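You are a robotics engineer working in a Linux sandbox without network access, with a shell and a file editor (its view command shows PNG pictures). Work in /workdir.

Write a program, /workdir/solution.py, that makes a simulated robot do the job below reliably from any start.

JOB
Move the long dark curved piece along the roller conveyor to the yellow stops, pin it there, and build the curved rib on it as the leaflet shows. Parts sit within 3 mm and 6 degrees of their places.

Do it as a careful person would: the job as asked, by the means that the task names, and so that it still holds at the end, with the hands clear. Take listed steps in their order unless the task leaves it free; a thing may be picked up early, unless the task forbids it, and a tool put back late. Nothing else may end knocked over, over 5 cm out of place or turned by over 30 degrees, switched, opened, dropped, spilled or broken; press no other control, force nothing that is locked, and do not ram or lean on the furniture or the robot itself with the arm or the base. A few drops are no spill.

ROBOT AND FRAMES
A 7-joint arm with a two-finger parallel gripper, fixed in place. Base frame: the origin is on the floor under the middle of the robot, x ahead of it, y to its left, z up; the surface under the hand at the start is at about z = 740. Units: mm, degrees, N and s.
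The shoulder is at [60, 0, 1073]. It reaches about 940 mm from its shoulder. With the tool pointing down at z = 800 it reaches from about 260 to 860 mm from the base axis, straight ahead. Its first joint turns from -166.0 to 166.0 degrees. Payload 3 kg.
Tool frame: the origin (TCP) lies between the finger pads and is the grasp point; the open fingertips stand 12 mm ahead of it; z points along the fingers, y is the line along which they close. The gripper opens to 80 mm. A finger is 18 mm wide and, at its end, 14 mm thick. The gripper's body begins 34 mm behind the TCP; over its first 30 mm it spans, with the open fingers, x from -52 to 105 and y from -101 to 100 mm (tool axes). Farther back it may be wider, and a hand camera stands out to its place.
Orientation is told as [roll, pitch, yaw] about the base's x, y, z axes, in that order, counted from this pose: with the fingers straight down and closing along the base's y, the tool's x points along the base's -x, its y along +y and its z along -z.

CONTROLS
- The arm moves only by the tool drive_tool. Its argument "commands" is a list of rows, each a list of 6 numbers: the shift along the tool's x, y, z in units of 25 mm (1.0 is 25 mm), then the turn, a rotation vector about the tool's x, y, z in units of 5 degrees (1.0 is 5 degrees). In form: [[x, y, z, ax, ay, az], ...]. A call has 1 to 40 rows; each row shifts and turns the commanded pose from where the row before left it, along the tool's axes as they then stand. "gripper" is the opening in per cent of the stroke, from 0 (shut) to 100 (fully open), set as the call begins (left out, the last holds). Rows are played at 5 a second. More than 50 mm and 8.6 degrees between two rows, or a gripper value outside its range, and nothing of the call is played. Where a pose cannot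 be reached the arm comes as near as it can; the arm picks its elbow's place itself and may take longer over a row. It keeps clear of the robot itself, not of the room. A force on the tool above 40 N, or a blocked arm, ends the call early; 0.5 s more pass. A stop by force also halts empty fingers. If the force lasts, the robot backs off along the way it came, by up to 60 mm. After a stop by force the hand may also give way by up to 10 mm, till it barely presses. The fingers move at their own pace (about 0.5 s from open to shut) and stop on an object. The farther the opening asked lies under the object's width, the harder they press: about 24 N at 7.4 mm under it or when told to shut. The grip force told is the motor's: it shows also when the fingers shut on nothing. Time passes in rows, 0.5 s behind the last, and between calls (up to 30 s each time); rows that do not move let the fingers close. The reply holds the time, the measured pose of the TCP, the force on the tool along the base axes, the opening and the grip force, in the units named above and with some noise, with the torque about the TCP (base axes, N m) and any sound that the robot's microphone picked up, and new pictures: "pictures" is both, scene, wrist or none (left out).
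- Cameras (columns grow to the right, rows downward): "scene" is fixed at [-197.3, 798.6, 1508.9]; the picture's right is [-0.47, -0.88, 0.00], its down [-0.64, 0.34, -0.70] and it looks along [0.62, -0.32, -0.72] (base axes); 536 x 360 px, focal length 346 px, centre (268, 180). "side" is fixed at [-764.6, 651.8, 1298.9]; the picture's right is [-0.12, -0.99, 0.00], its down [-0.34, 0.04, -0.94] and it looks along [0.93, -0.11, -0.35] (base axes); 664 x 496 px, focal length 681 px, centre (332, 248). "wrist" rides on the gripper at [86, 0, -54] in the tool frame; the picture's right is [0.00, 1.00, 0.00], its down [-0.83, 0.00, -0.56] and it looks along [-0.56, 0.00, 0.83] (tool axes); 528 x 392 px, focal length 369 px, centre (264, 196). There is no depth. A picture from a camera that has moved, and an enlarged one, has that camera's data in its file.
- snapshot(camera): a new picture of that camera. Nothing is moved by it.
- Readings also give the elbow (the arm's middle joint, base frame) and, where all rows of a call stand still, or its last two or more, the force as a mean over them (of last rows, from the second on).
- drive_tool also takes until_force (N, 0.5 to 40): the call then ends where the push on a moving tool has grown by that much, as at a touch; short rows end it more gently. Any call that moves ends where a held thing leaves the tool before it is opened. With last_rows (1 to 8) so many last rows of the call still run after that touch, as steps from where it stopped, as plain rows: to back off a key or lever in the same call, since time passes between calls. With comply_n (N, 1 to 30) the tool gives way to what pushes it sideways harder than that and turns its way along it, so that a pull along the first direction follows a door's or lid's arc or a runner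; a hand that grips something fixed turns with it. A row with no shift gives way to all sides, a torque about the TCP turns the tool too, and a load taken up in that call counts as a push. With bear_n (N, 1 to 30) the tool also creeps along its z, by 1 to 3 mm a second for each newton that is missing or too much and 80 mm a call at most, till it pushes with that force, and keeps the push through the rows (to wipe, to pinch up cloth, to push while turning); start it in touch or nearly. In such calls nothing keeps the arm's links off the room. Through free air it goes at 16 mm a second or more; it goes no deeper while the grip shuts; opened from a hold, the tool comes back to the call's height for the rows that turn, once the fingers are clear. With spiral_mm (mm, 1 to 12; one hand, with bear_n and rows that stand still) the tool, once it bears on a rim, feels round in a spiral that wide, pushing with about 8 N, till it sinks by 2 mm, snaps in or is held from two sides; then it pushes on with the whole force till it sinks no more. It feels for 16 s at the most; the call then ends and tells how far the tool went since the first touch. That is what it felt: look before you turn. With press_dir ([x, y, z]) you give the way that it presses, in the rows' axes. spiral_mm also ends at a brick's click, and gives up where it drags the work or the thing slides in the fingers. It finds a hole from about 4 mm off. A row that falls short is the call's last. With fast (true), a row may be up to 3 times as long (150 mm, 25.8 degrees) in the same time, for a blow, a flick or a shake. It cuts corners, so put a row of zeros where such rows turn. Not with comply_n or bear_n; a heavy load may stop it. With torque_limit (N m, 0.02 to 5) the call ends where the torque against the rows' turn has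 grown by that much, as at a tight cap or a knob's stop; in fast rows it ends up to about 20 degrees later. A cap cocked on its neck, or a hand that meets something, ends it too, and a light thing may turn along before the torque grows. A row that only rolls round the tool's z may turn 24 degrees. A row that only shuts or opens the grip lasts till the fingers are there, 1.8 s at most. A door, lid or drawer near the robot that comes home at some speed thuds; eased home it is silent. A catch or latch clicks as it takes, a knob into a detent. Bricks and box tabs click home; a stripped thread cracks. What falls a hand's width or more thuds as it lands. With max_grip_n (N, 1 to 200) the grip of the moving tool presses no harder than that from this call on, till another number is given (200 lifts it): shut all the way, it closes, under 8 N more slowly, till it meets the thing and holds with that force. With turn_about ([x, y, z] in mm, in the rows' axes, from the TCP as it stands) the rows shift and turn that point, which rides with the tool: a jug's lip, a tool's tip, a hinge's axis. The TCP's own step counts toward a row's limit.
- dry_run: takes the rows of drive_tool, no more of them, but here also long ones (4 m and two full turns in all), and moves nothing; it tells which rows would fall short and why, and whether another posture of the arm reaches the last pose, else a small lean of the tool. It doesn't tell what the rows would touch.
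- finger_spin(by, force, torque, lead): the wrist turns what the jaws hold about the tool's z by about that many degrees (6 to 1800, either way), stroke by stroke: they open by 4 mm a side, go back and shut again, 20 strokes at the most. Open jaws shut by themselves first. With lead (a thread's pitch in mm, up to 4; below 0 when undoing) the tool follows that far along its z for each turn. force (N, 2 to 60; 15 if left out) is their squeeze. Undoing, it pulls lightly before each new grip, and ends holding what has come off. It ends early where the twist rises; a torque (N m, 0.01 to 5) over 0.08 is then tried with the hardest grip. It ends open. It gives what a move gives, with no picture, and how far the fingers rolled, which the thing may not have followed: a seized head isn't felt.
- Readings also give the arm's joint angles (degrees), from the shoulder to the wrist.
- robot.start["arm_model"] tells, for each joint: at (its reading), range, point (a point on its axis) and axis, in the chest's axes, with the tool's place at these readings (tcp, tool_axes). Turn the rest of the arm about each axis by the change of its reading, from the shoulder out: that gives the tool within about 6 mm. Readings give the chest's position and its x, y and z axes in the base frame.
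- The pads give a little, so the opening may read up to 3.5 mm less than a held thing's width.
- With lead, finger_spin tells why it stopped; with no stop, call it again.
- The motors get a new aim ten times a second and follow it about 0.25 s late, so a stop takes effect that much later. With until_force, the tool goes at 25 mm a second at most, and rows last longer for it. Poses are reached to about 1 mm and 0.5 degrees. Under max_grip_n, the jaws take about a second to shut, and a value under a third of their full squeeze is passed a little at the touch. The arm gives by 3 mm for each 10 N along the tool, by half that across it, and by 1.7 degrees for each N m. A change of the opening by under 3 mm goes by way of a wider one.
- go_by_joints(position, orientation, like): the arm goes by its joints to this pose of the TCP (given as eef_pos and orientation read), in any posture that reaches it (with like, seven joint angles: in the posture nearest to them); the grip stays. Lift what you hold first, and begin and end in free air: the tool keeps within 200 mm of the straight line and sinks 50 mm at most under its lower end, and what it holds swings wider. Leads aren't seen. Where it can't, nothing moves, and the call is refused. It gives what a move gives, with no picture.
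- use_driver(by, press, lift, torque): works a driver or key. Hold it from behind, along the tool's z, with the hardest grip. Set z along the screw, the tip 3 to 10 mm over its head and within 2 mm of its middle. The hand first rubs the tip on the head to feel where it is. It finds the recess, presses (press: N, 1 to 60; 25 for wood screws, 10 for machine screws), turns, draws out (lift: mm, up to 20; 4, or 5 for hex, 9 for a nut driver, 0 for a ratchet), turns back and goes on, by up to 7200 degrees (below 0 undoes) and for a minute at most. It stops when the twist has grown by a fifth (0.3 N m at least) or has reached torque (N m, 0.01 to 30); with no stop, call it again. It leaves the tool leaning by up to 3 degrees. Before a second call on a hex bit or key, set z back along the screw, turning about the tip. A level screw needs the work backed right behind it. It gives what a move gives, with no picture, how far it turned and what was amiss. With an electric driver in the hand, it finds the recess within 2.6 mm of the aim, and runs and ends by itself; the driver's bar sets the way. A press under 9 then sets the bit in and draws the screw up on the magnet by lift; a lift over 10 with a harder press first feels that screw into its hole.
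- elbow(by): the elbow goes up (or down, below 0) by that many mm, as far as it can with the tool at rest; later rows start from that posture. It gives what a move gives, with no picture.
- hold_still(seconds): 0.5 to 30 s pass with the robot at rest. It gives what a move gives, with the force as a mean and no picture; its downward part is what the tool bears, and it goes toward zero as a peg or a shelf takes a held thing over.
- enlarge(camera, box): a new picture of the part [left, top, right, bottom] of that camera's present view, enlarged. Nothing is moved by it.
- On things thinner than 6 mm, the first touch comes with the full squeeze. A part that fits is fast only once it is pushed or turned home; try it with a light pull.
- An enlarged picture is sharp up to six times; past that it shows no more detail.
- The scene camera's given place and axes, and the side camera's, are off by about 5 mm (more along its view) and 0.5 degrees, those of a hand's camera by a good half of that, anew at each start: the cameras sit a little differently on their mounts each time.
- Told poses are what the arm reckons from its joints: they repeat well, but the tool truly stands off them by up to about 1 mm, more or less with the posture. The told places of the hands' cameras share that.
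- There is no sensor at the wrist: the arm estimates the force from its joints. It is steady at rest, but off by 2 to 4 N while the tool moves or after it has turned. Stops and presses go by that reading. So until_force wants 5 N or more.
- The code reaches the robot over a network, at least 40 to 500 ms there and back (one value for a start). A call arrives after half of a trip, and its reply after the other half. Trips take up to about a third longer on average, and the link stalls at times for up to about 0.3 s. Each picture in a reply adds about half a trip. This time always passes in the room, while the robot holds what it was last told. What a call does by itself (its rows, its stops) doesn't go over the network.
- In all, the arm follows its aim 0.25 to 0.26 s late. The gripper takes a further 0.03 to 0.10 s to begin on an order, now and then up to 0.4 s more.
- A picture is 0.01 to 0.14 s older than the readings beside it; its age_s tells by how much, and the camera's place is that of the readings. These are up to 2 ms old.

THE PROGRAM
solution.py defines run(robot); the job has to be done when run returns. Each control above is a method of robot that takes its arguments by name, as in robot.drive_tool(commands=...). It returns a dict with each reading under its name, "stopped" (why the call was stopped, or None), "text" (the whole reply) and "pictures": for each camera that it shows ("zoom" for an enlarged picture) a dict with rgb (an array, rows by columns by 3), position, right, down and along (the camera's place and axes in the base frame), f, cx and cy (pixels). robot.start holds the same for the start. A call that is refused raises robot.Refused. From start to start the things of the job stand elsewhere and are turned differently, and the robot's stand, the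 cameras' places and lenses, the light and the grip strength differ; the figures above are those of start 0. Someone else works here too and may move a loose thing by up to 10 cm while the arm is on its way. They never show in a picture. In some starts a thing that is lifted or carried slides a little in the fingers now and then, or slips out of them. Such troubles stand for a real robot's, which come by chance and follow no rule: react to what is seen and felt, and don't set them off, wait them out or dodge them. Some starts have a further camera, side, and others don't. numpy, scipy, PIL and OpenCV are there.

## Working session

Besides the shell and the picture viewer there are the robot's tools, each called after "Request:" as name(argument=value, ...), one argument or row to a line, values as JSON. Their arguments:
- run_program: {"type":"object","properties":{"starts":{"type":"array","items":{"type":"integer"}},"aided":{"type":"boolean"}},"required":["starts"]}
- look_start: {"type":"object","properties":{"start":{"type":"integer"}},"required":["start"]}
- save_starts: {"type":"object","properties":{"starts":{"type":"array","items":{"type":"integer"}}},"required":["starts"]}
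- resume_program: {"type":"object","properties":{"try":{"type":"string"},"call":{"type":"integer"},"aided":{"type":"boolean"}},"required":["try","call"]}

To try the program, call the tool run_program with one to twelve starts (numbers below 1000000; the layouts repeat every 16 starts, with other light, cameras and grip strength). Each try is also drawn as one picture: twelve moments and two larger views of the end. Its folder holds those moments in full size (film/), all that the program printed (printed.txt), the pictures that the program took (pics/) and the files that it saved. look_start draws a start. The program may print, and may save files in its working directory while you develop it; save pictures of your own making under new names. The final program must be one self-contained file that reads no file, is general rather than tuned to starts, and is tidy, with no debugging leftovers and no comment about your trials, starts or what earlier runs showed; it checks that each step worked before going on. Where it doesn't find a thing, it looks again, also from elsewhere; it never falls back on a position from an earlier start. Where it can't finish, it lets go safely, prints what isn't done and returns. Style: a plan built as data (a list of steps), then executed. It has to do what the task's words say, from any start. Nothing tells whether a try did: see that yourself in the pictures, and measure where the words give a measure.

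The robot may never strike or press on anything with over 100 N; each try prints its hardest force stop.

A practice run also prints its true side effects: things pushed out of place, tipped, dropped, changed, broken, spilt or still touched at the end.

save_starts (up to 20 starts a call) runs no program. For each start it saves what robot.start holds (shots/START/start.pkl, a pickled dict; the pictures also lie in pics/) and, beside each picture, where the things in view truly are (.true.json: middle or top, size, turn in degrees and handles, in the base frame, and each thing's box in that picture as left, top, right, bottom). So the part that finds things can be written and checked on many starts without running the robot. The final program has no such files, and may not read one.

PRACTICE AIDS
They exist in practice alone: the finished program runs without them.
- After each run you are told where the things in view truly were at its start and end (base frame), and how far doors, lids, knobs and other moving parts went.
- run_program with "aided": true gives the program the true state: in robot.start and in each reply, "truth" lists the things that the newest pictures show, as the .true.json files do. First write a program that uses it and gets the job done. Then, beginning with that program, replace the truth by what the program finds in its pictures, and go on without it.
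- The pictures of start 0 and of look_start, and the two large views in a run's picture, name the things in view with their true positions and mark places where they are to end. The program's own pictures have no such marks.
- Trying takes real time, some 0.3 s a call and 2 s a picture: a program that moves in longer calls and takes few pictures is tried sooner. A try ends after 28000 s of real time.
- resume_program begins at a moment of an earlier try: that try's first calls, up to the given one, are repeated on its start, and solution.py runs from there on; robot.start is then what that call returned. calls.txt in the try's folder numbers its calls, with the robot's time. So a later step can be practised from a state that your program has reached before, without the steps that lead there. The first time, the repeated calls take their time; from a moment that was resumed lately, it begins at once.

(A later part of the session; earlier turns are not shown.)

```bash
cd /workdir/dev; cat p2_drawing.py
```

```text
# ---------------------------------------------------------------- the hand

DOWN = turn(y=180)
CAMERA_IN_TOOL = shift(86.1, 0, -54.2) @ turn(y=-34.23) @ turn(z=90)
SHOULDER = np.array([60.0, 0.0, 1073.0])
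FINGER = [Prism([[0, -7], [8, -8], [12, -22], [12, -36], [25, -36], [25, -22], [14, -9], [14, 11.5], [0, 11.5]],
                -9, 9, edges="", frame=turn(z=90) @ turn(x=90))]
HAND_BODY = [Box(-20, 20, -102, 102, -110, -34), Box(-55, -32, -14, 14, -88, -44), Box(74, 110, -15, 15, -90, -49),
             Box(30, 74, -6, 6, -110, -72), Box(-48, 48, -48, 48, -170, -110)]
FINGER_SKIN, BODY_SKIN = skin(FINGER, 4.0), skin(HAND_BODY, 8.0)
PAD_HALF_WIDTH, PAD_END = 9.0, 11.5


def finger_poses(width):
    return [turn(z=angle) @ shift(y=width / 2) for angle in (0, 180)]


def hand_points(*widths):
    """Points all over the hand, with the fingers at each of these openings."""
    return np.vstack([BODY_SKIN] + [apply(pose, FINGER_SKIN) for width in widths for pose in finger_poses(width)])


# ---------------------------------------------------------------- the station and its parts
# The station's frame lies on the fit-up plate, midway between its pin holes; x runs with the conveyor.
# A part's frame has z upward as the part is fitted, from the face that it then rests on.

RADIUS = 450.0
THICK = 8.0
TABLE = -48.0
TABLE_HEIGHT = 740.0
WEB_ARCS, LUG_ARCS, PIN_ARCS = (-96, -32, 32, 96), (-64, 0, 64), (-156, 156)


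def on_arc(length, z=0.0):
    """The pose on the rib's middle line, so far along it from its centre."""
    return shift(y=-RADIUS) @ turn(z=-np.degrees(length / RADIUS)) @ shift(y=RADIUS, z=z)


def band(half_length, holes):
    half = np.degrees(half_length / RADIUS)
    outline = np.vstack([arc(RADIUS + 17, 90 - half, 90 + half, y=-RADIUS, count=61),
                         arc(RADIUS - 17, 90 + half, 90 - half, y=-RADIUS, count=61)])
    slots = [rectangle(6.5, 18.5, on_arc(length)) for length in WEB_ARCS]
    return [Prism(outline, 0, THICK, slots + holes, spacing=1.8)]


def upright_plate(top, hole):
    """A plate with a tab under it, from its outline above the shoulders."""
    tab = [[-17, 0], [-9, 0], [-9, -6.5], [9, -6.5], [9, 0], [17, 0]]
    return [Prism(np.vstack([tab, top]), -3, 3, [hole], frame=turn(x=90))]


LONG_SHAPE = band(175, [circle(5.2, *on_arc(length)[:2, 3]) for length in PIN_ARCS])
STRIP_SHAPE = band(116, [rectangle(18.5, 6.5, on_arc(length)) for length in LUG_ARCS])
WEB_SHAPE = upright_plate([[17, 40], [9, 40], [9, 46.5], [-9, 46.5], [-9, 40], [-17, 40]], circle(7, 0, 20))
LUG_SHAPE = upright_plate(arc(17, 0, 180, y=16), circle(5.5, 0, 16))
EYE_SHAPE = upright_plate(arc(17, 0, 180, y=34), circle(10, 0, 34))
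PIN_SHAPE = [Prism(circle(9.45), 0, 27.3), Prism(circle(4.9), -14, 0, edges="s"), Prism(circle(2.5), -20, -14, edges="")]

STOPS = [(-130.0, 32.3), (130.0, 32.3), (176.9, -9.5)]
LONG_SEAT = shift(y=-on_arc(PIN_ARCS[0])[1, 3])
FIT_UP_PLATE = [Prism(rectangle(390, 130.4, shift(y=10.7)), -8, 0, [circle(5.15, x) for x in (-152.9, 152.9)], "t", 6.0)
                ] + [Prism(circle(5.7, x, y), 0, 7.7) for x, y in STOPS]
FURNITURE = [Box(-800, 475, -279, 440, -80, TABLE),
             Box(-639, 237, -59, 80, TABLE, -4), Box(-635, 195, -55, 76, -24, 0), Box(-639, 237, -75, 97, TABLE, -44),
             Box(-287, -103, -181, -138, TABLE, -37.5), Box(-299, -91, -181, -138, TABLE, -45),
             Box(-59, 69, -181, -138, TABLE, -37.5), Box(-71, 81, -181, -138, TABLE, -45),
             Box(134, 211, -171, -142, TABLE, -14), Box(122, 223, -173, -142, TABLE, -45),
             Box(-533, -517, -190, -120, TABLE, -36), Box(-413, -397, -190, -120, TABLE, -36),
             ] + [Box(x - 5, x + 5, y - 5, y + 5, 0, 7.7) for x, y in STOPS]
LEAFLET_STAND = Box(-400, 200, 165, 440, TABLE, 280)


class Ground:
    """The heights of the furniture and of the given parts over the bench, each widened by a margin."""
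    CORNER = np.array([-900, -400])
    SIZE = np.array([1500, 900])

    def __init__(self, station, parts, margin):
        self.back = inverse(station)
        heights = np.full(self.SIZE, -TABLE_HEIGHT, np.float32)
        for box in FURNITURE + [LEAFLET_STAND]:
            (x0, y0), (x1, y1) = self.cells(box.low), self.cells(box.high)
            heights[x0:x1, y0:y1] = np.maximum(heights[x0:x1, y0:y1], box.high[2])
        for part in parts:
            points = apply(self.back @ part.pose, part.kind.fine_skin)
            np.maximum.at(heights, self.cells(points), points[:, 2])
        self.heights = cv2.dilate(heights, np.ones((2 * margin + 1, 2 * margin + 1), np.uint8))

    def cells(self, points):
        return tuple(np.clip(points[..., k] - self.CORNER[k], 0, self.SIZE[k] - 1).astype(int) for k in (0, 1))

    def gap(self, poses, points):
        """For each pose, how far the points that ride with it could go down before they meet something."""
        placed = apply_each(self.back @ np.asarray(poses), points)
        return (placed[..., 2] - self.heights[self.cells(placed)]).min(-1)


LANDMARKS = [("yellow", (x, y, 5.0)) for x, y in STOPS] + [
    ("yellow", (4.7, -159.5, -11.0)), ("red", (-41.3, -159.5, -20.0)), ("red", (50.7, -159.5, -20.0))]


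@dataclass
class Rest:
    """A way for a part to rest on a level surface: its pose there and its outline as seen from above."""
    pose: np.ndarray
    outline: tuple
    turns: float = 360.0


def resting(shape, pose, turns=360.0):
    edges = np.vstack([solid.edges for solid in shape])
    rises = (edges[:, 6:12].reshape(-1, 2, 3) @ pose[2, :3]).T
    flat = np.abs(edges[:, 3:6] @ pose[2, :3]) < 0.5
    rim = np.where(edges[:, 12] > 0, (rises[0] > 0) ^ (rises[1] > 0), (rises.max(0) > 0.05) & (rises.min(0) < 0.5))
    edges = edges[flat & rim]
    return Rest(pose, (apply(pose, edges[:, :3]), edges[:, 3:6] @ pose[:3, :3].T), turns)


@dataclass
class Grip:
    """A way to hold a part: the tool's pose in the part's frame, the width held and how much it is disliked.

    The hand comes down open by `play` more than the width. With `feel` it goes on till it touches.
    """
    tool: np.ndarray
    width: float
    cost: float
    feel: bool = False
    play: float = 14.0


def grips(places, spins, leans, width):
    """All grips at these (pose, cost) places, turned about the upright and leaning about the closing line."""
    return [Grip(place @ turn(z=spin) @ turn(y=lean) @ DOWN, width, cost + abs(lean) / 10)
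            for (place, cost), spin, lean in itertools.product(places, spins, leans)]


def low_grips(rest, heights, width):
    """Grips on an upright part that lies on its side: the hand leans toward its top, a pad's corner all but down."""
    result = []
    for height, lean, side in itertools.product(heights, (50, 44, 38, 30), (-1, 1)):
        x, y, _ = apply(rest.pose, [0, 0, height])
        tool = (shift(x, y, 1.5) @ turn(z=heading(rest.pose[:3, 2])) @ turn(y=lean) @ turn(z=90 + 90 * side) @ DOWN
                @ shift(-side * PAD_HALF_WIDTH, 0, -PAD_END))
        result.append(Grip(inverse(rest.pose) @ tool, width, 4 + (50 - lean) / 10 + abs(height - heights[0]) / 3, True))
    return result


@dataclass(eq=False)
class Kind:
    """A kind of part.

    surface: points at which its colour is checked. tab: how deep it goes into its seat. alike: turns that leave
    it looking the same. rests: the first is how it is laid down, its top toward -y. racks: the slots that hold it.
    areas: where loose ones are first looked for. levels: the heights of what it may lie on. sight: from how far
    it is looked at.
    """
    name: str
    shape: list
    colour: str
    surface: np.ndarray
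    tab: float
    grips: list
    alike: list
    rests: list
    racks: tuple = ()
    areas: tuple = ()
    levels: tuple = (TABLE + 2, 2.0, 55.0)
    sight: float = 200.0

    def skin(self):
        return skin(self.shape, 4.0)

    def fine_skin(self):
        return skin(self.shape, 1.0)

    def centre(self):
        return self.skin.mean(0)

    def all_grips(self):
        return [replace(grip, tool=spin @ grip.tool) for grip in self.grips for spin in self.alike]

    def distance(self, a, b):
        """How far a part of this kind has to move from one pose to look as it does in the other."""
        return min(np.linalg.norm(apply(a, self.surface) - apply(b @ spin, self.surface), axis=1).max()
                   for spin in self.alike)


def plate_faces(xs, zs):
    rims = [[x, 0, z] for x in (-17, 17) for z in (3, 6, 9, 12, 15)]
    return np.array(list(itertools.product(xs, (-3, 3), zs)) + rims, float)


def band_faces(half_length):
    return np.array([apply(on_arc(length), [0, y, z]) for length in range(-half_length, half_length + 1, 10)
                     for y in (-13, 13) for z in (0, THICK)])


def lying(shape, middle, half_thickness=3.0, turns=360.0):
    return resting(shape, shift(z=half_thickness) @ turn(x=90) @ shift(z=-middle), turns)


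def in_rack(*places):
    return tuple(shift(x, -159.5, -37.3) @ turn(z=90) for x in places)


LEANS = (0, -6, 6, -12, 12, -18, 18, -24, 24)
HALF_TURNS = [turn(z=0), turn(z=180)]
END_FOR_END = shift(z=40) @ turn(x=180)
LYING_PIN, LYING_WEB = lying(PIN_SHAPE, 12, 9.45), lying(WEB_SHAPE, 20, turns=180.0)
LYING_LUG, LYING_EYE = lying(LUG_SHAPE, 14), lying(EYE_SHAPE, 20)
PIN_SURFACE = np.array([[x, y, z] for x, y in circle(9.3)[::3] for z in (5, 13, 21)]
                       + [[x, y, 27.3] for x, y in circle(5)[::6]])

LONG = Kind("long curved piece", LONG_SHAPE, "", band_faces(170), 0.0,
            grips([(on_arc(length, 14), abs(length) / 40) for length in range(-160, 161, 20)], (0, 180), (0,), 34.0),
            [np.eye(4)], [resting(LONG_SHAPE, np.eye(4))], areas=[(-420, 0, 0)], levels=(0.0, TABLE), sight=280)
PIN = Kind("locating pin", PIN_SHAPE, "blue", PIN_SURFACE, 20.0,
           grips([(shift(z=14), 0), (shift(z=19), 1), (shift(z=25), 3)], (0,), (0, -10, 10, -20, 20, -32, 32), 19.0)
           + low_grips(LYING_PIN, (14, 18), 19.0),
           [turn(z=angle) for angle in range(0, 360, 15)],
           [LYING_PIN, resting(PIN_SHAPE, shift(z=20), 10.0), resting(PIN_SHAPE, shift(z=27.3) @ turn(x=180), 10.0)],
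           areas=[(-30, -160, TABLE), (170, -160, TABLE)], levels=(TABLE + 2, 0.0))
WEB = Kind("web plate", WEB_SHAPE, "", plate_faces((-12, 12), (5, 15, 25, 35)), 7.5,
           grips([(shift(z=24), 0), (shift(z=32), 2)], (90,), LEANS, 34.0)
           + grips([(shift(z=24), 3), (shift(z=35), 4)], (0,), LEANS, 6.0) + low_grips(LYING_WEB, (26, 33), 34.0),
           HALF_TURNS + [END_FOR_END @ spin for spin in HALF_TURNS], [LYING_WEB],
           racks=in_rack(-126.3, -172.3, -218.3, -264.3))
STRIP = Kind("short curved strip", STRIP_SHAPE, "", band_faces(110), 7.5,
             grips([(on_arc(length, z), abs(length) / 5 + z / 3) for length in (0, -10, 10, -20, 20)
                    for z in (3, 8, 11, 13.3)], (0, 180), LEANS, 34.0),
             [np.eye(4)], [resting(STRIP_SHAPE, np.eye(4))], areas=[(-460, -160, TABLE)],
             levels=(TABLE + 6, 2.0, 54.0), sight=240)
LUG = Kind("fixing lug", LUG_SHAPE, "red", plate_faces((-11, -8, 8, 11), (4, 12, 22)), 7.5,
           grips([(shift(z=16), 0), (shift(z=21), 1)], (0,), LEANS, 6.0)
           + grips([(shift(z=16), 3)], (90,), LEANS, 34.0) + low_grips(LYING_LUG, (14, 16), 34.0),
           HALF_TURNS, [LYING_LUG], racks=in_rack(-41.3, 50.7))
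EYE = Kind("lifting eye", EYE_SHAPE, "yellow", plate_faces((-13, -5, 5, 13), (4, 12, 20)), 7.5,
           grips([(shift(z=24), 0), (shift(z=30), 1)], (0,), LEANS, 6.0)
           + grips([(shift(z=24), 3)], (90,), LEANS, 34.0) + low_grips(LYING_EYE, (20, 27), 34.0),
           HALF_TURNS, [LYING_EYE], racks=in_rack(4.7))
KINDS = (LONG, PIN, WEB, STRIP, LUG, EYE)
```

```bash
cd /workdir/dev; cat p3_vision.py
```

```text
# ---------------------------------------------------------------- pictures

DIRECTIONS = 12


class View:
    """A picture with its camera. `mount` is the correction of the told camera pose, in the camera's axes."""

    def __init__(self, picture, mount=np.eye(4), width=80.0):
        self.told = np.eye(4)
        self.told[:3] = np.array([picture[key] for key in ("right", "down", "along", "position")], float).T
        self.told[:3, :3] = Rotation.from_matrix(self.told[:3, :3]).as_matrix()
        self.pose = self.told @ mount
        self.f, self.centre = picture["f"], np.array([picture["cx"], picture["cy"]])
        self.rgb = cv2.GaussianBlur(np.asarray(picture["rgb"], np.float32), (0, 0), 0.7)
        self.size = np.array(self.rgb.shape[1::-1])
        self.tool = self.told @ inverse(CAMERA_IN_TOOL)
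        self.fingers = [(FINGER, self.tool @ pose) for pose in finger_poses(width)]

    def project(self, points, pose=None):
        local = apply(inverse(self.pose if pose is None else pose), points)
        return self.centre + self.f * local[..., :2] / np.maximum(local[..., 2:], 1.0)

    def on_level(self, pixels, z):
        """Where the rays through these pixels meet a level plane."""
        pixels = np.asarray(pixels, float)
        rays = np.concatenate([(pixels - self.centre) / self.f, np.ones(pixels.shape[:-1] + (1,))], -1)
        rays = rays @ self.pose[:3, :3].T
        return self.pose[:3, 3] + rays * (z - self.pose[2, 3]) / np.minimum(rays[..., 2:], -1e-3)

    def shows(self, pixels, margin=3):
        return ((pixels > margin) & (pixels < self.size - margin)).all(-1)

    def read(self, image, pixels):
        """The image's values at a two-dimensional array of pixels."""
        return cv2.remap(image, (pixels - 0.5).astype(np.float32), None, cv2.INTER_LINEAR,
                         borderMode=cv2.BORDER_REPLICATE)

    def edge_distances(self):
        """For each of a number of directions, how far each pixel is from an edge that runs that way."""
        doubled = doubled_slope(self.rgb)
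        slope = 100 * np.sqrt(doubled)
        edges = cv2.Canny(slope.real.astype(np.int16), slope.imag.astype(np.int16), 120, 200, L2gradient=True) > 0
        runs = np.angle(-doubled)
        return np.array([ndimage.distance_transform_edt(~edges | (np.cos(runs - direction) < 0.85))
                         for direction in np.linspace(0, 2 * np.pi, DIRECTIONS, endpoint=False)])


def doubled_slope(rgb):
    """The square of the contrast's slope as a complex number, which is the same for both senses of an edge."""
    slope = np.gradient(rgb, axis=1) + 1j * np.gradient(rgb, axis=0)
    return (slope ** 2).sum(2) * (40 / (rgb.mean(2) + 25)) ** 2


def hidden_from(view, points, others):
    hidden = np.zeros(len(points), bool)
    for shape, pose in others:
        for solid in shape:
            back = inverse(pose @ solid.frame)
            hidden |= solid.hides(apply(back, view.pose[:3, 3]), apply(back, points))
    return hidden


def visible_edges(view, shape, pose, others=()):
    """Points and tangents, in the shape's frame, of the edges that the view should show."""
    edges = np.vstack([solid.edges for solid in shape])
    sight = apply(inverse(pose), view.pose[:3, 3]) - edges[:, :3]
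    first, second = (sight * edges[:, 6:9]).sum(1) > 0, (sight * edges[:, 9:12]).sum(1) > 0
    edges = edges[np.where(edges[:, 12] > 0, first ^ second, first | second)]
    edges = edges[view.shows(view.project(apply(pose, edges[:, :3])))]
    edges = edges[~hidden_from(view, apply(pose, edges[:, :3]), [(shape, pose)] + list(others))]
    return edges[:, :3], edges[:, 3:6]


def edge_normals(view, points, tangents):
    pixels = view.project(points)
    along = unit(view.project(points + 0.2 * tangents) - pixels)
    return pixels, along[..., ::-1] * [1, -1]


def match_edges(view, points, tangents, reach):
    """For each model point, the picture's edge across it within `reach` pixels.

    Gives its pixel, its normal (toward the brighter side) and a weight.
    """
    pixels, normals = edge_normals(view, points, tangents)
    steps = np.arange(-np.ceil(reach) - 1.5, np.ceil(reach) + 1.6, 0.5)
    line = pixels[:, None] + steps[None, :, None] * normals[:, None]
    along = normals[:, None, ::-1] * [1, -1]
    profile = sum(view.read(view.rgb, line + k * along) for k in (-1.2, 0, 1.2)) / 3
    slope = np.linalg.norm(profile[:, 2:] - profile[:, :-2], axis=2)
    before, here, after = slope[:, :-2], slope[:, 1:-1], slope[:, 2:]
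    steps = steps[2:-2]
    contrast = 40 * here / (profile[:, 2:-2].mean(2) + 25)
    peaks = (here >= before) & (here > after) & (contrast > 1.2)
    merit = peaks * np.sqrt(np.minimum(contrast, 12)) * np.exp(-0.5 * (steps / (0.6 * reach)) ** 2)
    best = np.arange(len(points)), merit.argmax(1)
    bend = np.minimum(before[best] - 2 * here[best] + after[best], -1e-6)
    offset = steps[best[1]] + np.clip(0.25 * (before[best] - after[best]) / bend, -0.5, 0.5)
    rising = (profile[:, 4:] - profile[:, :-4]).sum(2)[best] > 0
    return (pixels + offset[:, None] * normals, np.where(rising[:, None], normals, -normals),
            peaks[best] * np.minimum(contrast[best] / 5, 1))


def solve_edges(arrange, spread, reaches, guess=0.0):
    """Finds the unknowns that lay the models' edges on the pictures' edges.

    arrange(unknowns) lists (view, camera pose, shape, pose, others); `spread` is how far each unknown may be
    from zero. One more unknown takes up the fraction of a pixel by which bright faces look too large.
    Gives the unknowns, the share of edge points that found their edge, and the number of points.
    """
    spread = np.r_[spread, 0.5]
    free = np.flatnonzero(spread > 0)
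    unknowns = np.r_[np.zeros(len(spread) - 1) + guess, 0.0]
    errors = weights = np.zeros(0)
    for reach in reaches:
        matches = []
        for view, camera, shape, pose, others in arrange(unknowns[:-1]):
            view.pose = camera
            points, tangents = visible_edges(view, shape, pose, others)
            if len(points):
                matches.append((points,) + match_edges(view, apply(pose, points), tangents @ pose[:3, :3].T, reach))
            else:
                matches.append((points, np.zeros((0, 2)), np.zeros((0, 2)), np.zeros(0)))
        weights = np.concatenate([match[3] for match in matches])
        if len(weights) < 10:
            return unknowns[:-1], 0.0, len(weights)

        def residuals(values):
            return np.concatenate([((view.project(apply(pose, points), camera) - found) * normals).sum(1)
                                   for (view, camera, _, pose, _), (points, found, normals, _)
                                   in zip(arrange(values[:-1]), matches)]) + values[-1]

        errors = residuals(unknowns)
        slopes = np.array([residuals(unknowns + 0.01 * np.eye(len(spread))[k]) - errors for k in free]).T / 0.01
        for scale in (0.6, 0.35, 0.2, 0.2):
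            trust = weights / (1 + (errors / max(scale * reach, 0.4)) ** 2) ** 2 / max(1.0, reach / 2) ** 2
            step = np.linalg.solve((slopes.T * trust) @ slopes + np.diag(spread[free] ** -2),
                                   -(slopes.T * trust) @ errors - unknowns[free] / spread[free] ** 2)
            unknowns[free] += step
            errors = errors + slopes @ step
    return unknowns[:-1], float(np.mean((weights > 0) & (np.abs(errors) < 0.9))), len(weights)


def fit_pose(shape, pose, views, spread, others=(), reach=3.0, about=None):
    """Lays a shape on its edges in the views, from a guess that is within `reach` mm.

    `spread` is how far the guess may be off along and about the axes of the pose `about` (else its own).
    Gives the pose and the share of its visible edges that were found.
    """
    about = pose if about is None else about
    rest = inverse(about) @ pose
    scale = np.mean([view.f / np.linalg.norm(view.pose[:3, 3] - pose[:3, 3]) for view in views])
    reaches = np.geomspace(max(reach * scale, 2.0), 1.6, 5)

    def arrange(six):
        return [(view, view.pose, shape, about @ twist(six) @ rest, list(others) + view.fingers) for view in views]

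    six, support, count = solve_edges(arrange, spread, np.r_[reaches, 1.6])
    return about @ twist(six) @ rest, support * min(1.0, count / 30)


def edge_scores(view, edges, poses, reach):
    """For each of many poses, how near the edges that face the camera come to like edges of the picture."""
    local = (inverse(view.pose) @ poses).astype(np.float32)
    points = apply_each(local, edges[:, :3])
    eyes = -(local[:, None, :3, 3] @ local[:, :3, :3])[:, 0]
    first, second = (eyes @ normals.T > (normals * edges[:, :3]).sum(1) for normals in (edges[:, 6:9], edges[:, 9:12]))
    flat = points[..., :2] / points[..., 2:]
    pixels = view.centre + view.f * flat
    seen = np.where(edges[:, 12] > 0, first ^ second, first | second) & view.shows(pixels)
    tangents = (edges[:, 3:6] @ local[:, :3, :3].swapaxes(1, 2))[seen]
    runs = tangents[:, :2] - flat[seen] * tangents[:, 2:]
    direction = np.round(np.arctan2(runs[:, 1], runs[:, 0]) * DIRECTIONS / np.pi).astype(int) % DIRECTIONS
    column, row = pixels[seen].astype(int).T
    misses = view.edge_distances[direction, row, column] * points[seen, 2] / view.f
    return np.bincount(np.nonzero(seen)[0], np.maximum(0, 1 - misses / reach), len(poses)) / (seen.sum(1) + 5)


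def scatter_search(kind, pose, views, spread, about, ground=None):
    """The pose that suits the views best among many that are scattered round a guess, ever more narrowly.

    `spread` is as for fit_pose. With a ground, the first ones are made to rest on it.
    """
    random = np.random.default_rng(0)
    edges = random.permutation(np.vstack([solid.edges for solid in kind.shape]).astype(np.float32))[:320]
    poses = pose[None]
    for count, share, reach in ((12000, 1.0, 5.0), (4000, 0.35, 3.5), (3000, 0.15, 2.5), (2000, 0.06, 1.5)):
        noise = random.normal(size=(count, 6)) * spread * share
        moves = np.tile(np.eye(4), (count, 1, 1))
        moves[:, :3, :3], moves[:, :3, 3] = Rotation.from_rotvec(noise[:, 3:], degrees=True).as_matrix(), noise[:, :3]
        poses = about @ moves @ inverse(about) @ poses[random.integers(len(poses), size=count)]
        if ground and share == 1.0:
            poses[:, 2, 3] -= ground.gap(poses, edges[:, :3])
        poses = poses[np.argsort(-sum(edge_scores(view, edges, poses, reach) for view in views))[:50]]
    return poses[0]


def colour_masks(rgb):
    """Where the colours are the yellow, the red and the blue of the painted parts."""
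    red, green, blue = np.moveaxis(rgb + 6.0, -1, 0)
    return {"yellow": (red > 1.9 * blue) & (green > 1.55 * blue) & (red > 70),
            "red": (red > 1.55 * green) & (red > 1.55 * blue) & (green < 1.35 * blue),
            "blue": (blue > 1.6 * red) & (green > 1.25 * red)}


def blob_centres(mask):
    count, _, stats, centres = cv2.connectedComponentsWithStats(mask.astype(np.uint8))
    return centres[1:][stats[1:, cv2.CC_STAT_AREA] >= 3] + 0.5


def station_in(view):
    """The station's pose from its yellow stops and painted parts, and how many of them are seen there."""
    masks = colour_masks(view.rgb)
    seen = [view.on_level(blob_centres(masks[colour]), TABLE_HEIGHT - TABLE + point[2])[:, :2] for colour, point in LANDMARKS]
    model = np.array([point[:2] for _, point in LANDMARKS])
    best, best_score = None, 0.0
    for i, j in itertools.combinations([k for k in range(len(seen)) if len(seen[k])], 2):
        span = model[j] - model[i]
        for a, b in itertools.product(seen[i], seen[j]):
            if abs(np.linalg.norm(b - a) - np.linalg.norm(span)) > 14:
                continue
            pose = (shift(*(a + b) / 2, TABLE_HEIGHT - TABLE) @ turn(z=heading(b - a) - heading(span))
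                    @ shift(*-(model[i] + model[j]) / 2))
            places = apply(pose, np.c_[model, np.zeros(len(model))])[:, :2]
            misses = [np.linalg.norm(blobs - place, axis=1).min() for blobs, place in zip(seen, places) if len(blobs)]
            score = sum(max(0.0, 1 - (miss / 20) ** 2) for miss in misses)
            if score > best_score:
                best, best_score = pose, score
    return best, best_score


def calibrate(views, station):
    """The camera's mount and the station's pose that suit all these views, and how well the worst view then fits."""
    spread = np.array([3, 3, 3, 0.5, 0.5, 0.5, 5, 5, 5, 1e-3, 1e-3, 1])
    stops = np.array([[x, y, 5.0] for x, y in STOPS])
    sighted = []
    for view in views:
        blobs = blob_centres(colour_masks(view.rgb)["yellow"])
        for stop, pixel in zip(stops, view.project(apply(station, stops))):
            misses = np.linalg.norm(blobs - pixel, axis=1)
            if view.shows(pixel, 30) and (misses < 40).any():
                sighted.append((view, stop, blobs[misses.argmin()]))

    def stop_misses(unknowns):
        misses = [view.project(apply(station @ twist(unknowns[6:]), stop), view.told @ twist(unknowns[:6])) - blob
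                  for view, stop, blob in sighted]
        return np.concatenate(misses + [unknowns / spread])

    def arrange(unknowns):
        return [(view, view.told @ twist(unknowns[:6]), FIT_UP_PLATE, station @ twist(unknowns[6:]), view.fingers)
                for view in views]

    rough = least_squares(stop_misses, np.zeros(12), loss="soft_l1", x_scale=spread).x
    unknowns, _, _ = solve_edges(arrange, spread, (6, 5, 4, 3, 2, 1.6, 1.6), rough)
    worst = min(solve_edges(lambda _: [scene], [], [2.0])[1] for scene in arrange(unknowns))
    return twist(unknowns[:6]), station @ twist(unknowns[6:]), worst


def colour_share(view, kind, pose, others):
    """The share of the part's painted surface, as far as it is in sight, that has the kind's colour."""
    points = apply(pose, kind.surface)
    points = points[view.shows(view.project(points))]
    points = points[~hidden_from(view, points, [(kind.shape, pose)] + list(others) + view.fingers)]
    if len(points) < 4:
        return 0.0
    masks = colour_masks(view.read(view.rgb, view.project(points)[None]))
    return float(np.mean(masks[kind.colour] if kind.colour else ~np.any(list(masks.values()), axis=0)))


def outline_matches(view, kind, rest, level, count=4):
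    """Likely poses of a part that rests on a level surface, by the match of its outline from above."""
    points, tangents = rest.outline
    radius = np.linalg.norm(points[:, :2], axis=1).max()
    cell = 1.0 if radius < 60 else 2.0
    height = level + points[:, 2].mean()
    frame = view.on_level(view.size * [[0, 0], [1, 0], [0, 1], [1, 1]], height)[:, :2]
    corner = np.maximum(frame.min(0), view.pose[:2, 3] - 450)
    far_corner = np.minimum(frame.max(0), view.pose[:2, 3] + 450)
    x, y = np.meshgrid(np.arange(corner[0], far_corner[0], cell), np.arange(corner[1], far_corner[1], cell))
    pixels = view.project(np.dstack([x, y, np.full(x.shape, height)]))
    flat = cv2.GaussianBlur(view.read(view.rgb, pixels), (0, 0), 0.8)
    doubled = doubled_slope(flat) * view.shows(pixels)
    doubled = doubled / (np.abs(doubled) + 1.0)
    doubled = cv2.GaussianBlur(np.dstack([doubled.real, doubled.imag]).astype(np.float32), (0, 0), 0.8)
    size = int(radius / cell) + 2
    best, best_angle = np.full(x.shape, -1.0), np.zeros(x.shape)
    for angle in np.arange(0, rest.turns, min(10.0, np.degrees(2.5 * cell / radius))):
        spin = turn(z=angle)
        cells = np.round(apply(spin, points)[:, :2] / cell).astype(int) + size
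        across = -(apply(spin, tangents)[:, :2] @ [1, 1j]) ** 2
        score = 0.0
        for channel, values in enumerate((across.real, across.imag)):
            kernel = np.zeros((2 * size + 1, 2 * size + 1), np.float32)
            np.add.at(kernel, (cells[:, 1], cells[:, 0]), values / len(points))
            score = score + cv2.filter2D(doubled[..., channel], -1, kernel, borderType=cv2.BORDER_CONSTANT)
        best_angle[score > best] = angle
        best = np.maximum(best, score)
    if kind.colour:
        best *= cv2.blur(colour_masks(flat)[kind.colour].astype(np.float32), (15, 15)) > 0.3
    rows, columns = np.nonzero((best == ndimage.maximum_filter(best, 15)) & (best > 0.22))
    order = np.argsort(-best[rows, columns])[:count]
    return [shift(x[r, c], y[r, c], level) @ turn(z=best_angle[r, c]) @ rest.pose
            for r, c in zip(rows[order], columns[order])]
```

```bash
cd /workdir/dev; cat p4_arm.py
```

```text
# ---------------------------------------------------------------- the arm

ROW_UNITS = np.array([25, 25, 25, 5, 5, 5])
MOST_ROWS = 40
STROKE = 80.0


class Trouble(Exception):
    """Something did not go as it should."""


def stretch(tool):
    """How far the upper arm and the forearm have to span for this pose of the tool."""
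    wrist = tool[:3, 3] - 207 * tool[:3, 2] - SHOULDER
    along = wrist @ tool[:3, 2]
    return np.hypot(along, np.sqrt(wrist @ wrist - along ** 2) - 88)


def lean_and_yaw(tool):
    """The tool's lean as a rotation vector, and its yaw from the direction that points away from the robot."""
    lean = unit(np.cross(tool[:3, 2], UP)) * angle_between(-tool[:3, 2], UP)
    yaw = heading((turn(*-lean) @ tool @ DOWN)[:3, 0]) - heading(tool[:3, 3] - SHOULDER)
    return lean, (yaw + 135) % 360 - 135


def strain(tool):
    """How awkward a pose of the tool is for the arm; infinite where it is out of reach."""
    span, yaw = stretch(tool), lean_and_yaw(tool)[1]
    if not 230 < span < 714 or abs(yaw - 45) > 150:
        return np.inf
    return max(0.0, span - 690) / 8 + (abs(yaw - 20) / 90) ** 2


def way(start, end, step):
    """Poses on the straight way to `end`, in steps that one row can take; the yaw stays in the wrist's range."""
    ends = []
    for tool in (start, end):
        lean, yaw = lean_and_yaw(tool)
        ends.append(np.r_[tool[:3, 3], lean, yaw + heading(tool[:3, 3] - SHOULDER)])
    change = ends[1] - ends[0]
    count = int(max(np.linalg.norm(change[:3]) / step, (np.linalg.norm(change[3:6]) + abs(change[6])) / 8)) + 1
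    return [twist(state[:6]) @ turn(z=state[6]) @ DOWN for state in np.linspace(*ends, count + 1)[1:]]


class Arm:
    """The robot's controls in terms of poses. `pose` is where the tool is, `aim` where it was told to be."""

    def __init__(self, robot):
        self.robot = robot
        self.mount = np.eye(4)
        self.loaded = False
        self.read(robot.start)
        self.aim = self.pose

    def read(self, reply):
        self.pose = shift(*reply["eef_pos"])
        self.pose[:3, :3] = Rotation.from_euler("xyz", reply["orientation"], degrees=True).as_matrix() @ DOWN[:3, :3]
        self.width, self.force, self.stopped = reply["width"], np.array(reply["force"]), reply["stopped"]
        if self.loaded and self.width < 2:
            self.loaded, self.aim = False, self.pose
            raise Trouble("the part has slipped out of the hand")
        return reply

    def route(self, targets, step):
        """Poses that lead straight to each target in turn, with a short rest at each."""
        return [pose for start, end in zip((self.aim,) + targets, targets) for pose in way(start, end, step) + [end]]

    def rows(self, poses):
        return [(untwist(inverse(a) @ b) / ROW_UNITS).tolist() for a, b in zip([self.aim] + poses, poses)]

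    def reaches(self, *targets):
        """Whether the arm could go through these poses; nothing moves."""
        poses = self.route(targets, 40.0)
        poses = poses[::-(len(poses) // MOST_ROWS + 1)][::-1]
        return "would fall short" not in self.robot.dry_run(commands=self.rows(poses))["text"]

    def move(self, *targets, step=40.0, **options):
        """Goes through these poses until something stops it."""
        poses = self.route(targets, step)
        for first in range(0, len(poses), MOST_ROWS):
            leg = poses[first:first + MOST_ROWS]
            reply = self.read(self.robot.drive_tool(commands=self.rows(leg), **options))
            if self.stopped or "out of reach" in reply["text"]:
                self.aim = self.pose
                return
            self.aim = leg[-1]

    def go(self, *targets, **options):
        """A move through free air; it has to arrive. What it misses by tells where the aim truly lies."""
        self.move(*targets, **options)
        if not self.stopped and max(apart(self.pose, targets[-1])) > 2.5 and np.linalg.norm(self.force) < 8:
            self.aim = self.pose
            self.move(targets[-1], **options)
        if self.stopped or max(apart(self.pose, targets[-1])) > 2.5:
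            raise Trouble(f"the arm did not arrive ({self.stopped or 'blocked or out of reach'})")
        self.aim = self.aim @ twist(0.25 * untwist(inverse(self.aim) @ self.pose))

    def lower(self, level, force):
        """Goes straight down to a level, or until it meets that force."""
        target = raised(self.aim, level - self.aim[2, 3])
        self.move(target, step=2.0, until_force=force)
        if self.stopped:
            self.aim = raised(target, self.pose[2, 3] - level)

    def feel_in(self):
        """Bears straight down and feels round for the hole."""
        self.stand(2, bear_n=12.0, spiral_mm=3.5, press_dir=(-self.pose[2, :3]).tolist())
        self.aim = self.pose

    def stand(self, rows=1, **options):
        return self.read(self.robot.drive_tool(commands=[[0.0] * 6] * rows, **options))

    def open(self, width):
        self.loaded = False
        self.stand(3, gripper=float(min(100.0, 100 * width / STROKE)))

    def look(self):
        return View(self.stand(pictures="wrist")["pictures"]["wrist"], self.mount, self.width)
```

```bash
cd /workdir/dev; sed -n 1,330p p5_job.py
```

```text
# ---------------------------------------------------------------- the worker

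HOVER = 50.0
TRAVEL_MARGIN = 10
SAG = 22.0
RELEASE_PLAY = 12.0
TOLERANCE = 3.0
NUDGE = shift(x=0.8)
# How a part may have shifted in the fingers (along and about the tool's axes), and how far that is doubted.
SLIDES = [((0.6, 0.6, 1.5, 0.5, 1, 0.5), 0.0), ((4, 0.3, 9, 0.5, 1, 0.5), 0.07), ((4, 0.3, 9, 8, 15, 0.5), 0.14)]
SEARCH_SPOTS = np.array([[x, y, TABLE] for x in (-690, -460, -230, 0, 230, 400) for y in (-160, 40)], float)
LAYING_SPOTS = np.array([[x, -228, TABLE] for x in range(-330, 300, 60)] + [[-345, -150, TABLE]], float)


@dataclass(eq=False)
class Part:
    kind: Kind
    pose: np.ndarray

    @property
    def middle(self):
        return apply(self.pose, self.kind.centre)

    def sits_at(self, pose):
        return self.kind.distance(self.pose, pose) < TOLERANCE


class Worker:
    """The arm together with what is known of the bench.

    `parts` are those whose poses are known; the poses of the `missing` ones tell where to look first.
    `done` gives, for the name of each finished step, the part that it has put in place.
    """

    def __init__(self, robot):
        self.arm = Arm(robot)
        self.first_views = [View(picture) for picture in robot.start["pictures"].values()]
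        self.station = None
        self.parts, self.missing, self.done = [], [], {}
        self.held = self.in_hand = None

    def things(self, *without):
        """What may hide a part, as (shape, pose) pairs."""
        return [(FURNITURE, self.station)] + [(part.kind.shape, part.pose) for part in self.parts if part not in without]

    def ground(self, margin, *without):
        station = shift(z=-TABLE_HEIGHT) if self.station is None else self.station
        return Ground(station, [part for part in self.parts if part not in without + (self.held,)], margin)

    def forget(self, part):
        """Counts a part as missing, and the steps that placed it as not done."""
        self.parts.remove(part)
        self.missing.append(part)
        self.done = {name: placed for name, placed in self.done.items() if placed is not part}

    # ------------------------------------------------------------ moving and looking

    def travel(self, target):
        """Goes up, across and down to a pose, on the lowest level that keeps the hand and its load clear."""
        ground, points = self.ground(TRAVEL_MARGIN), hand_points(self.arm.width)
        if self.held:
            sagged = inverse(self.arm.pose) @ raised(self.arm.pose @ self.in_hand, -SAG)
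            points = np.vstack([points, apply(sagged, self.held.kind.skin)])
        ends = self.arm.aim, target
        for level in min(end[2, 3] for end in ends) + np.arange(0, 400, 10):
            first, second = [raised(end, max(0.0, level - end[2, 3])) for end in ends]
            if ground.gap([first] + way(first, second, 15), points).min() > TRAVEL_MARGIN:
                corners = [corner for corner, end in zip((first, second), ends) if corner[2, 3] > end[2, 3] + 0.1]
                return self.arm.go(*corners, target, step=30.0 if self.held else 40.0)
        raise Trouble("there is no free way for the hand")

    def look_at(self, point, distance, *angles):
        """Pictures of a point from those (yaw, pitch) angles that can be reached.

        Yaw 0 is from the robot's side; pitch 34 looks straight down.
        """
        camera = (CAMERA_IN_TOOL @ shift(z=distance))[:3, 3]
        ground, views = self.ground(20), []
        for yaw, pitch in angles:
            for lean in range(0, 45, 4):
                tool = (shift(*point) @ turn(z=heading(point - SHOULDER)) @ turn(y=-lean) @ turn(z=yaw)
                        @ turn(y=pitch) @ DOWN @ shift(*-camera))
                if strain(tool) < np.inf and stretch(tool) < 695 and ground.gap(tool, hand_points(STROKE)) > 20:
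                    self.travel(tool)
                    views.append(self.arm.look())
                    break
        return views

    def fitted(self, part, guess, views, spread, reach):
        """The pose near a guess in which the views show the part, and how well they do."""
        kind, others = part.kind, self.things(part)
        pose, support = fit_pose(kind.shape, guess, views, spread, others, reach, shift(*Part(kind, guess).middle))
        painted = max(colour_share(view, kind, pose, others) for view in views) > 0.5
        return pose, support * painted

    def measure(self, part, views, spread, reach=3.0, least=0.55):
        """Corrects a part's pose by the views; a part that they do not show there is missing."""
        pose, support = self.fitted(part, part.pose, views, spread, reach)
        if support < least:
            self.forget(part)
            raise Trouble(f"the {part.kind.name} is not where it should be")
        part.pose = pose

    # ------------------------------------------------------------ finding parts

    def sightings(self, view, sought):
        """Poses in which a view seems to show a missing part, the likeliest first."""
        kind, ground = sought.kind, self.ground(0)
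        guesses = [guess for rest, level in itertools.product(kind.rests, kind.levels)
                   for guess in outline_matches(view, kind, rest, self.station[2, 3] + level)
                   if -25 < ground.gap(guess, kind.skin) < 25]
        fits = [self.fitted(sought, guess, [view], (3, 3, 3, 4, 4, 4), 4.0) for guess in [sought.pose] + guesses]
        poses, pixels = [], [view.project(part.middle) for part in self.parts if part.kind is kind]
        for pose, support in sorted(fits, key=lambda pair: -pair[1]):
            pixel = view.project(Part(kind, pose).middle)
            if support > 0.45 and all(np.linalg.norm(pixel - other) > 12 for other in pixels):
                poses.append(pose)
                pixels.append(pixel)
        return poses

    def examine(self, sought, guess, view):
        """Takes a closer look at a sighting, and gives the part's pose if it is truly there."""
        kind, ground, middle = sought.kind, self.ground(0), Part(sought.kind, guess).middle
        views = [view] + self.look_at(middle, kind.sight, (0, -5))
        pose, support = self.fitted(sought, guess, views, (4, 4, 4, 6, 6, 4), 5.0)
        if support < 0.8:
            views += self.look_at(middle, kind.sight, (50, 25))
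            about = shift(*middle) @ turn(z=heading(guess[:3, 0]))
            width, length = np.abs(apply(inverse(about) @ guess, kind.skin)).max(0)[1::-1]
            spread = 6, 6, 6, min(30, 700 / width), min(30, 900 / length), 300 / max(width, length)
            tilted = scatter_search(kind, guess, views, spread, about, ground)
            pose, support = max((self.fitted(sought, start, views, (3, 3, 3, 6, 6, 4), 3.0) for start in (pose, tilted)),
                                key=lambda pair: pair[1])
        known = any(kind.distance(pose, part.pose) < 8 for part in self.parts if part.kind is kind)
        if support < 0.7 or len(views) < 2 or known:
            return None
        if kind.distance(pose, sought.pose) < 8:
            return pose
        return self.settled(kind, pose) if abs(ground.gap(pose, kind.skin)) < 6 else None

    def settled(self, kind, pose):
        """The pose made to rest squarely on the ground, where it all but does."""
        for rest, spin in itertools.product(kind.rests, kind.alike):
            square = levelled(pose @ spin @ inverse(rest.pose)) @ rest.pose
            if np.abs(apply(square, kind.surface) - apply(pose @ spin, kind.surface)).max() < 1.6:
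                gap = self.ground(0).gap(square, kind.skin)
                return raised(square, -gap) if abs(gap) < 3 else square
        return pose

    def search(self, sought):
        """Looks over the bench, first where a missing part is thought to be, until it is found."""
        spots = sorted(apply(self.station, SEARCH_SPOTS), key=lambda spot: np.linalg.norm(spot - sought.middle))
        looks = [(spot, (0, 25)) for spot in [sought.middle] + spots]
        looks[3:3] = [(sought.middle, angles) for angles in ((0, -10), (80, 0), (-80, 0))]
        for spot, angles in looks:
            for view in self.look_at(spot, 340, angles):
                for guess in self.sightings(view, sought)[:3]:
                    pose = self.examine(sought, guess, view)
                    if pose is not None:
                        sought.pose = pose
                        self.missing.remove(sought)
                        self.parts.append(sought)
                        return
        raise Trouble(f"a {sought.kind.name} is nowhere to be seen")

    def loose(self, kind):
        """The parts of a kind that are not yet fitted, all of them found."""
        for sought in [part for part in self.missing if part.kind is kind]:
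            self.search(sought)
        return [part for part in self.parts if part.kind is kind and (kind is LONG or part not in self.done.values())]

    # ------------------------------------------------------------ gripping

    def choose_grip(self, part, grips, outlook):
        """The cost of the easiest grip that has room and suits the work, and that grip.

        outlook(part, in_hand, width) gives the cost of the work and the tool's pose at its end.
        """
        roomy, tight = self.ground(4, part), self.ground(1, part)
        least, best = np.inf, None
        for cost, grip in sorted(((grip.cost + strain(part.pose @ grip.tool), grip) for grip in grips),
                                 key=lambda pair: pair[0]):
            tool = part.pose @ grip.tool
            if cost >= least:
                break
            if roomy.gap(tool, hand_points(grip.width, grip.width + grip.play)) < 0.5:
                cost, grip = cost + 3, replace(grip, play=7.0)
                if tight.gap(tool, hand_points(grip.width, grip.width + grip.play)) < 0.5:
                    continue
            further, end = outlook(part, inverse(grip.tool), grip.width)
            if cost + further < least and self.arm.reaches(raised(tool, HOVER), tool, raised(end, HOVER), end):
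                least, best = cost + further, grip
        return least, best

    def rough_grips(self, part):
        """Grips from above, as deep as there is room for, that need not be square to the part."""
        ground, cloud = self.ground(1, part), apply(part.pose, part.kind.fine_skin[::3])
        size = np.linalg.norm(cloud - part.middle, axis=1).max()
        for yaw, roll, lean, offset in itertools.product(range(0, 360, 15), (0, -4, 4, -12, 12), (0, -20, 20),
                                                         size * np.array([0, -0.15, 0.15, -0.3, 0.3])):
            tool = shift(*part.middle) @ turn(z=yaw) @ shift(offset) @ turn(roll, lean) @ DOWN
            local = apply(inverse(tool), cloud)
            across = local[np.abs(local[:, 0]) < PAD_HALF_WIDTH, 1]
            if not len(across) or np.ptp(across) > STROKE - 12:
                continue
            tool = tool @ shift(y=(across.min() + across.max()) / 2)
            tool = raised(tool, max(0.0, 1 - ground.gap(tool, hand_points(np.ptp(across), np.ptp(across) + 7))))
            local = apply(inverse(tool), cloud)
            pinched = local[(np.abs(local[:, 0]) < PAD_HALF_WIDTH) & (local[:, 2] < PAD_END - 1.5)]
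            if len(pinched) < 10 or np.ptp(pinched[:, 1]) < 0.8 * np.ptp(across) or local[:, 2].min() < -32:
                continue
            sides = [pinched[sign * pinched[:, 1] > (sign * pinched[:, 1]).max() - 1].mean(0) for sign in (1, -1)]
            skew = angle_between(sides[0] - sides[1], np.array([0.0, 1.0, 0.0]))
            shallow = max(sides[0][2], sides[1][2], 4.0)
            off_centre = np.linalg.norm((apply(tool, (sides[0] + sides[1]) / 2) - part.middle)[:2])
            cost = (skew / 8) ** 2 + shallow + off_centre / 5 + abs(roll) / 4 + abs(lean) / 10
            yield Grip(inverse(part.pose) @ tool, np.ptp(across), cost, feel=shallow > 4)

    def grasp(self, part, grip):
        """Looks at the part once more from just above it, then goes down and shuts the hand on it."""
        self.arm.open(grip.width + grip.play)
        self.travel(raised(part.pose @ grip.tool, HOVER))
        self.measure(part, [self.arm.look()], (2, 2, 0.7, 0, 0, 2))
        target = part.pose @ grip.tool
        self.arm.go(raised(target, 40), step=15)
        self.arm.lower(target[2, 3] - (5 if grip.feel else 0), 7.0)
        if self.arm.stopped:
            self.arm.move(raised(self.arm.aim, 1.0))
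        if self.arm.pose[2, 3] < target[2, 3] + 4:
            self.arm.open(0.0)
        if not 0.6 * grip.width < self.arm.width < grip.width + 3:
            self.arm.open(grip.width + grip.play)
            self.forget(part)
            raise Trouble(f"the fingers did not close on the {part.kind.name}")
        unsquared = untwist(inverse(self.arm.pose) @ target) * [1, 0, 1, 0, 1, 0]
        self.held, self.in_hand, self.arm.loaded = part, twist(unsquared) @ inverse(grip.tool), True

    def pick_up(self, kind, outlook):
        """Takes a loose part in a grip that suits the work; one that lies awkwardly is first laid out afresh."""
        for _ in range(3):
            parts = self.loose(kind)
            choices = [self.choose_grip(part, kind.all_grips, outlook) + (part,) for part in parts]
            _, grip, part = min(choices, key=lambda choice: choice[0])
            if grip:
                self.grasp(part, grip)
                return self.arm.go(raised(self.arm.pose, 15), step=8)
            part = max(parts, key=lambda part: not any(part.sits_at(self.station @ rack) for rack in kind.racks))
            _, grip = self.choose_grip(part, self.rough_grips(part), self.place_to_lay)
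            if not grip:
                break
            self.grasp(part, grip)
            self.lay_down()
        raise Trouble(f"the {kind.name} cannot be gripped as it lies")

    def look_in_hand(self):
        """Finds how the held part truly sits between the fingers, and gives the picture."""
        part, view = self.held, self.arm.look()
        fits = []
        for spread, doubt in SLIDES:
            guess = view.tool @ self.in_hand
            if doubt:
                guess = scatter_search(part.kind, raised(guess, -8), [view], spread, view.tool)
            pose, support = fit_pose(part.kind.shape, guess, [view], np.clip(spread, 0.5, 2), self.things(part), 3.0,
                                     view.tool)
            fits.append((support - doubt, pose))
        support, part.pose = max(fits, key=lambda pair: pair[0])
        if support < 0.5:
            raise Trouble(f"the {part.kind.name} is not seen in the hand")
        self.in_hand = inverse(view.tool) @ part.pose
        return view

    def release(self):
        """Opens the hand and lifts it clear."""
        self.held.pose = self.arm.pose @ self.in_hand
        self.held = None
        self.arm.open(self.arm.width + RELEASE_PLAY)
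        self.arm.go(raised(self.arm.aim, HOVER), step=20)

    # ------------------------------------------------------------ putting things right

    def place_to_lay(self, part, in_hand, width):
        """The cost of laying a held part on a clear piece of the table, and the tool's pose for it."""
        kind, ground, hand = part.kind, self.ground(15, part), hand_points(width + RELEASE_PLAY)
        least, best = np.inf, None
        for spot in LAYING_SPOTS:
            laid = self.station @ shift(*spot) @ kind.rests[0].pose
            if ground.gap(laid, kind.skin) < -1:
                continue
            for spin, most in itertools.product(kind.alike[::len(kind.alike) // 8 + 1], (45, 25)):
                tool = laid @ spin @ inverse(in_hand)
                lean = lean_and_yaw(tool)[0]
                excess = max(0.0, np.linalg.norm(lean) - most)
                tool = shift(*laid[:3, 3]) @ turn(*-unit(lean) * excess) @ shift(*-laid[:3, 3]) @ tool
                tool = raised(tool, -ground.gap(tool @ in_hand, kind.skin))
                cost = strain(tool) + excess / 10 + np.linalg.norm(tool[:3, 3] - part.middle) / 300
                if cost < least and ground.gap(tool, hand) > -0.5:
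                    least, best = cost, tool
        return least, best

    def lay_down(self, right_here=False):
        """Puts the held part on a clear piece of the table, or for want of one on what is under it."""
        part = self.held
        _, tool = self.place_to_lay(part, self.in_hand, self.arm.width)
        if tool is not None and not right_here:
            self.travel(raised(tool, SAG + 15))
        self.arm.lower(self.station[2, 3] + TABLE, 7.0)
        self.forget(part)
        self.release()

    def clear_hand(self, right_here):
        """Lifts the hand off the work and empties it; a part that it has lost counts as missing."""
        if self.held and not self.arm.loaded:
            part, self.held = self.held, None
            x, y, _ = (part.middle + self.arm.pose[:3, 3]) / 2
            part.pose = shift(x, y, self.station[2, 3] + TABLE)
            self.forget(part)
        if self.arm.pose[2, 3] < TABLE_HEIGHT + 150:
            self.arm.move(raised(self.arm.pose, 30), step=10)
        if self.held:
            self.lay_down(right_here)

    def recover(self):
        """Leaves the hand empty and clear after a trouble."""
        for right_here in (False, False, True, True):
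            try:
                return self.clear_hand(right_here)
            except (Trouble, self.arm.robot.Refused) as trouble:
                print(f"clearing the hand: {trouble}")
```

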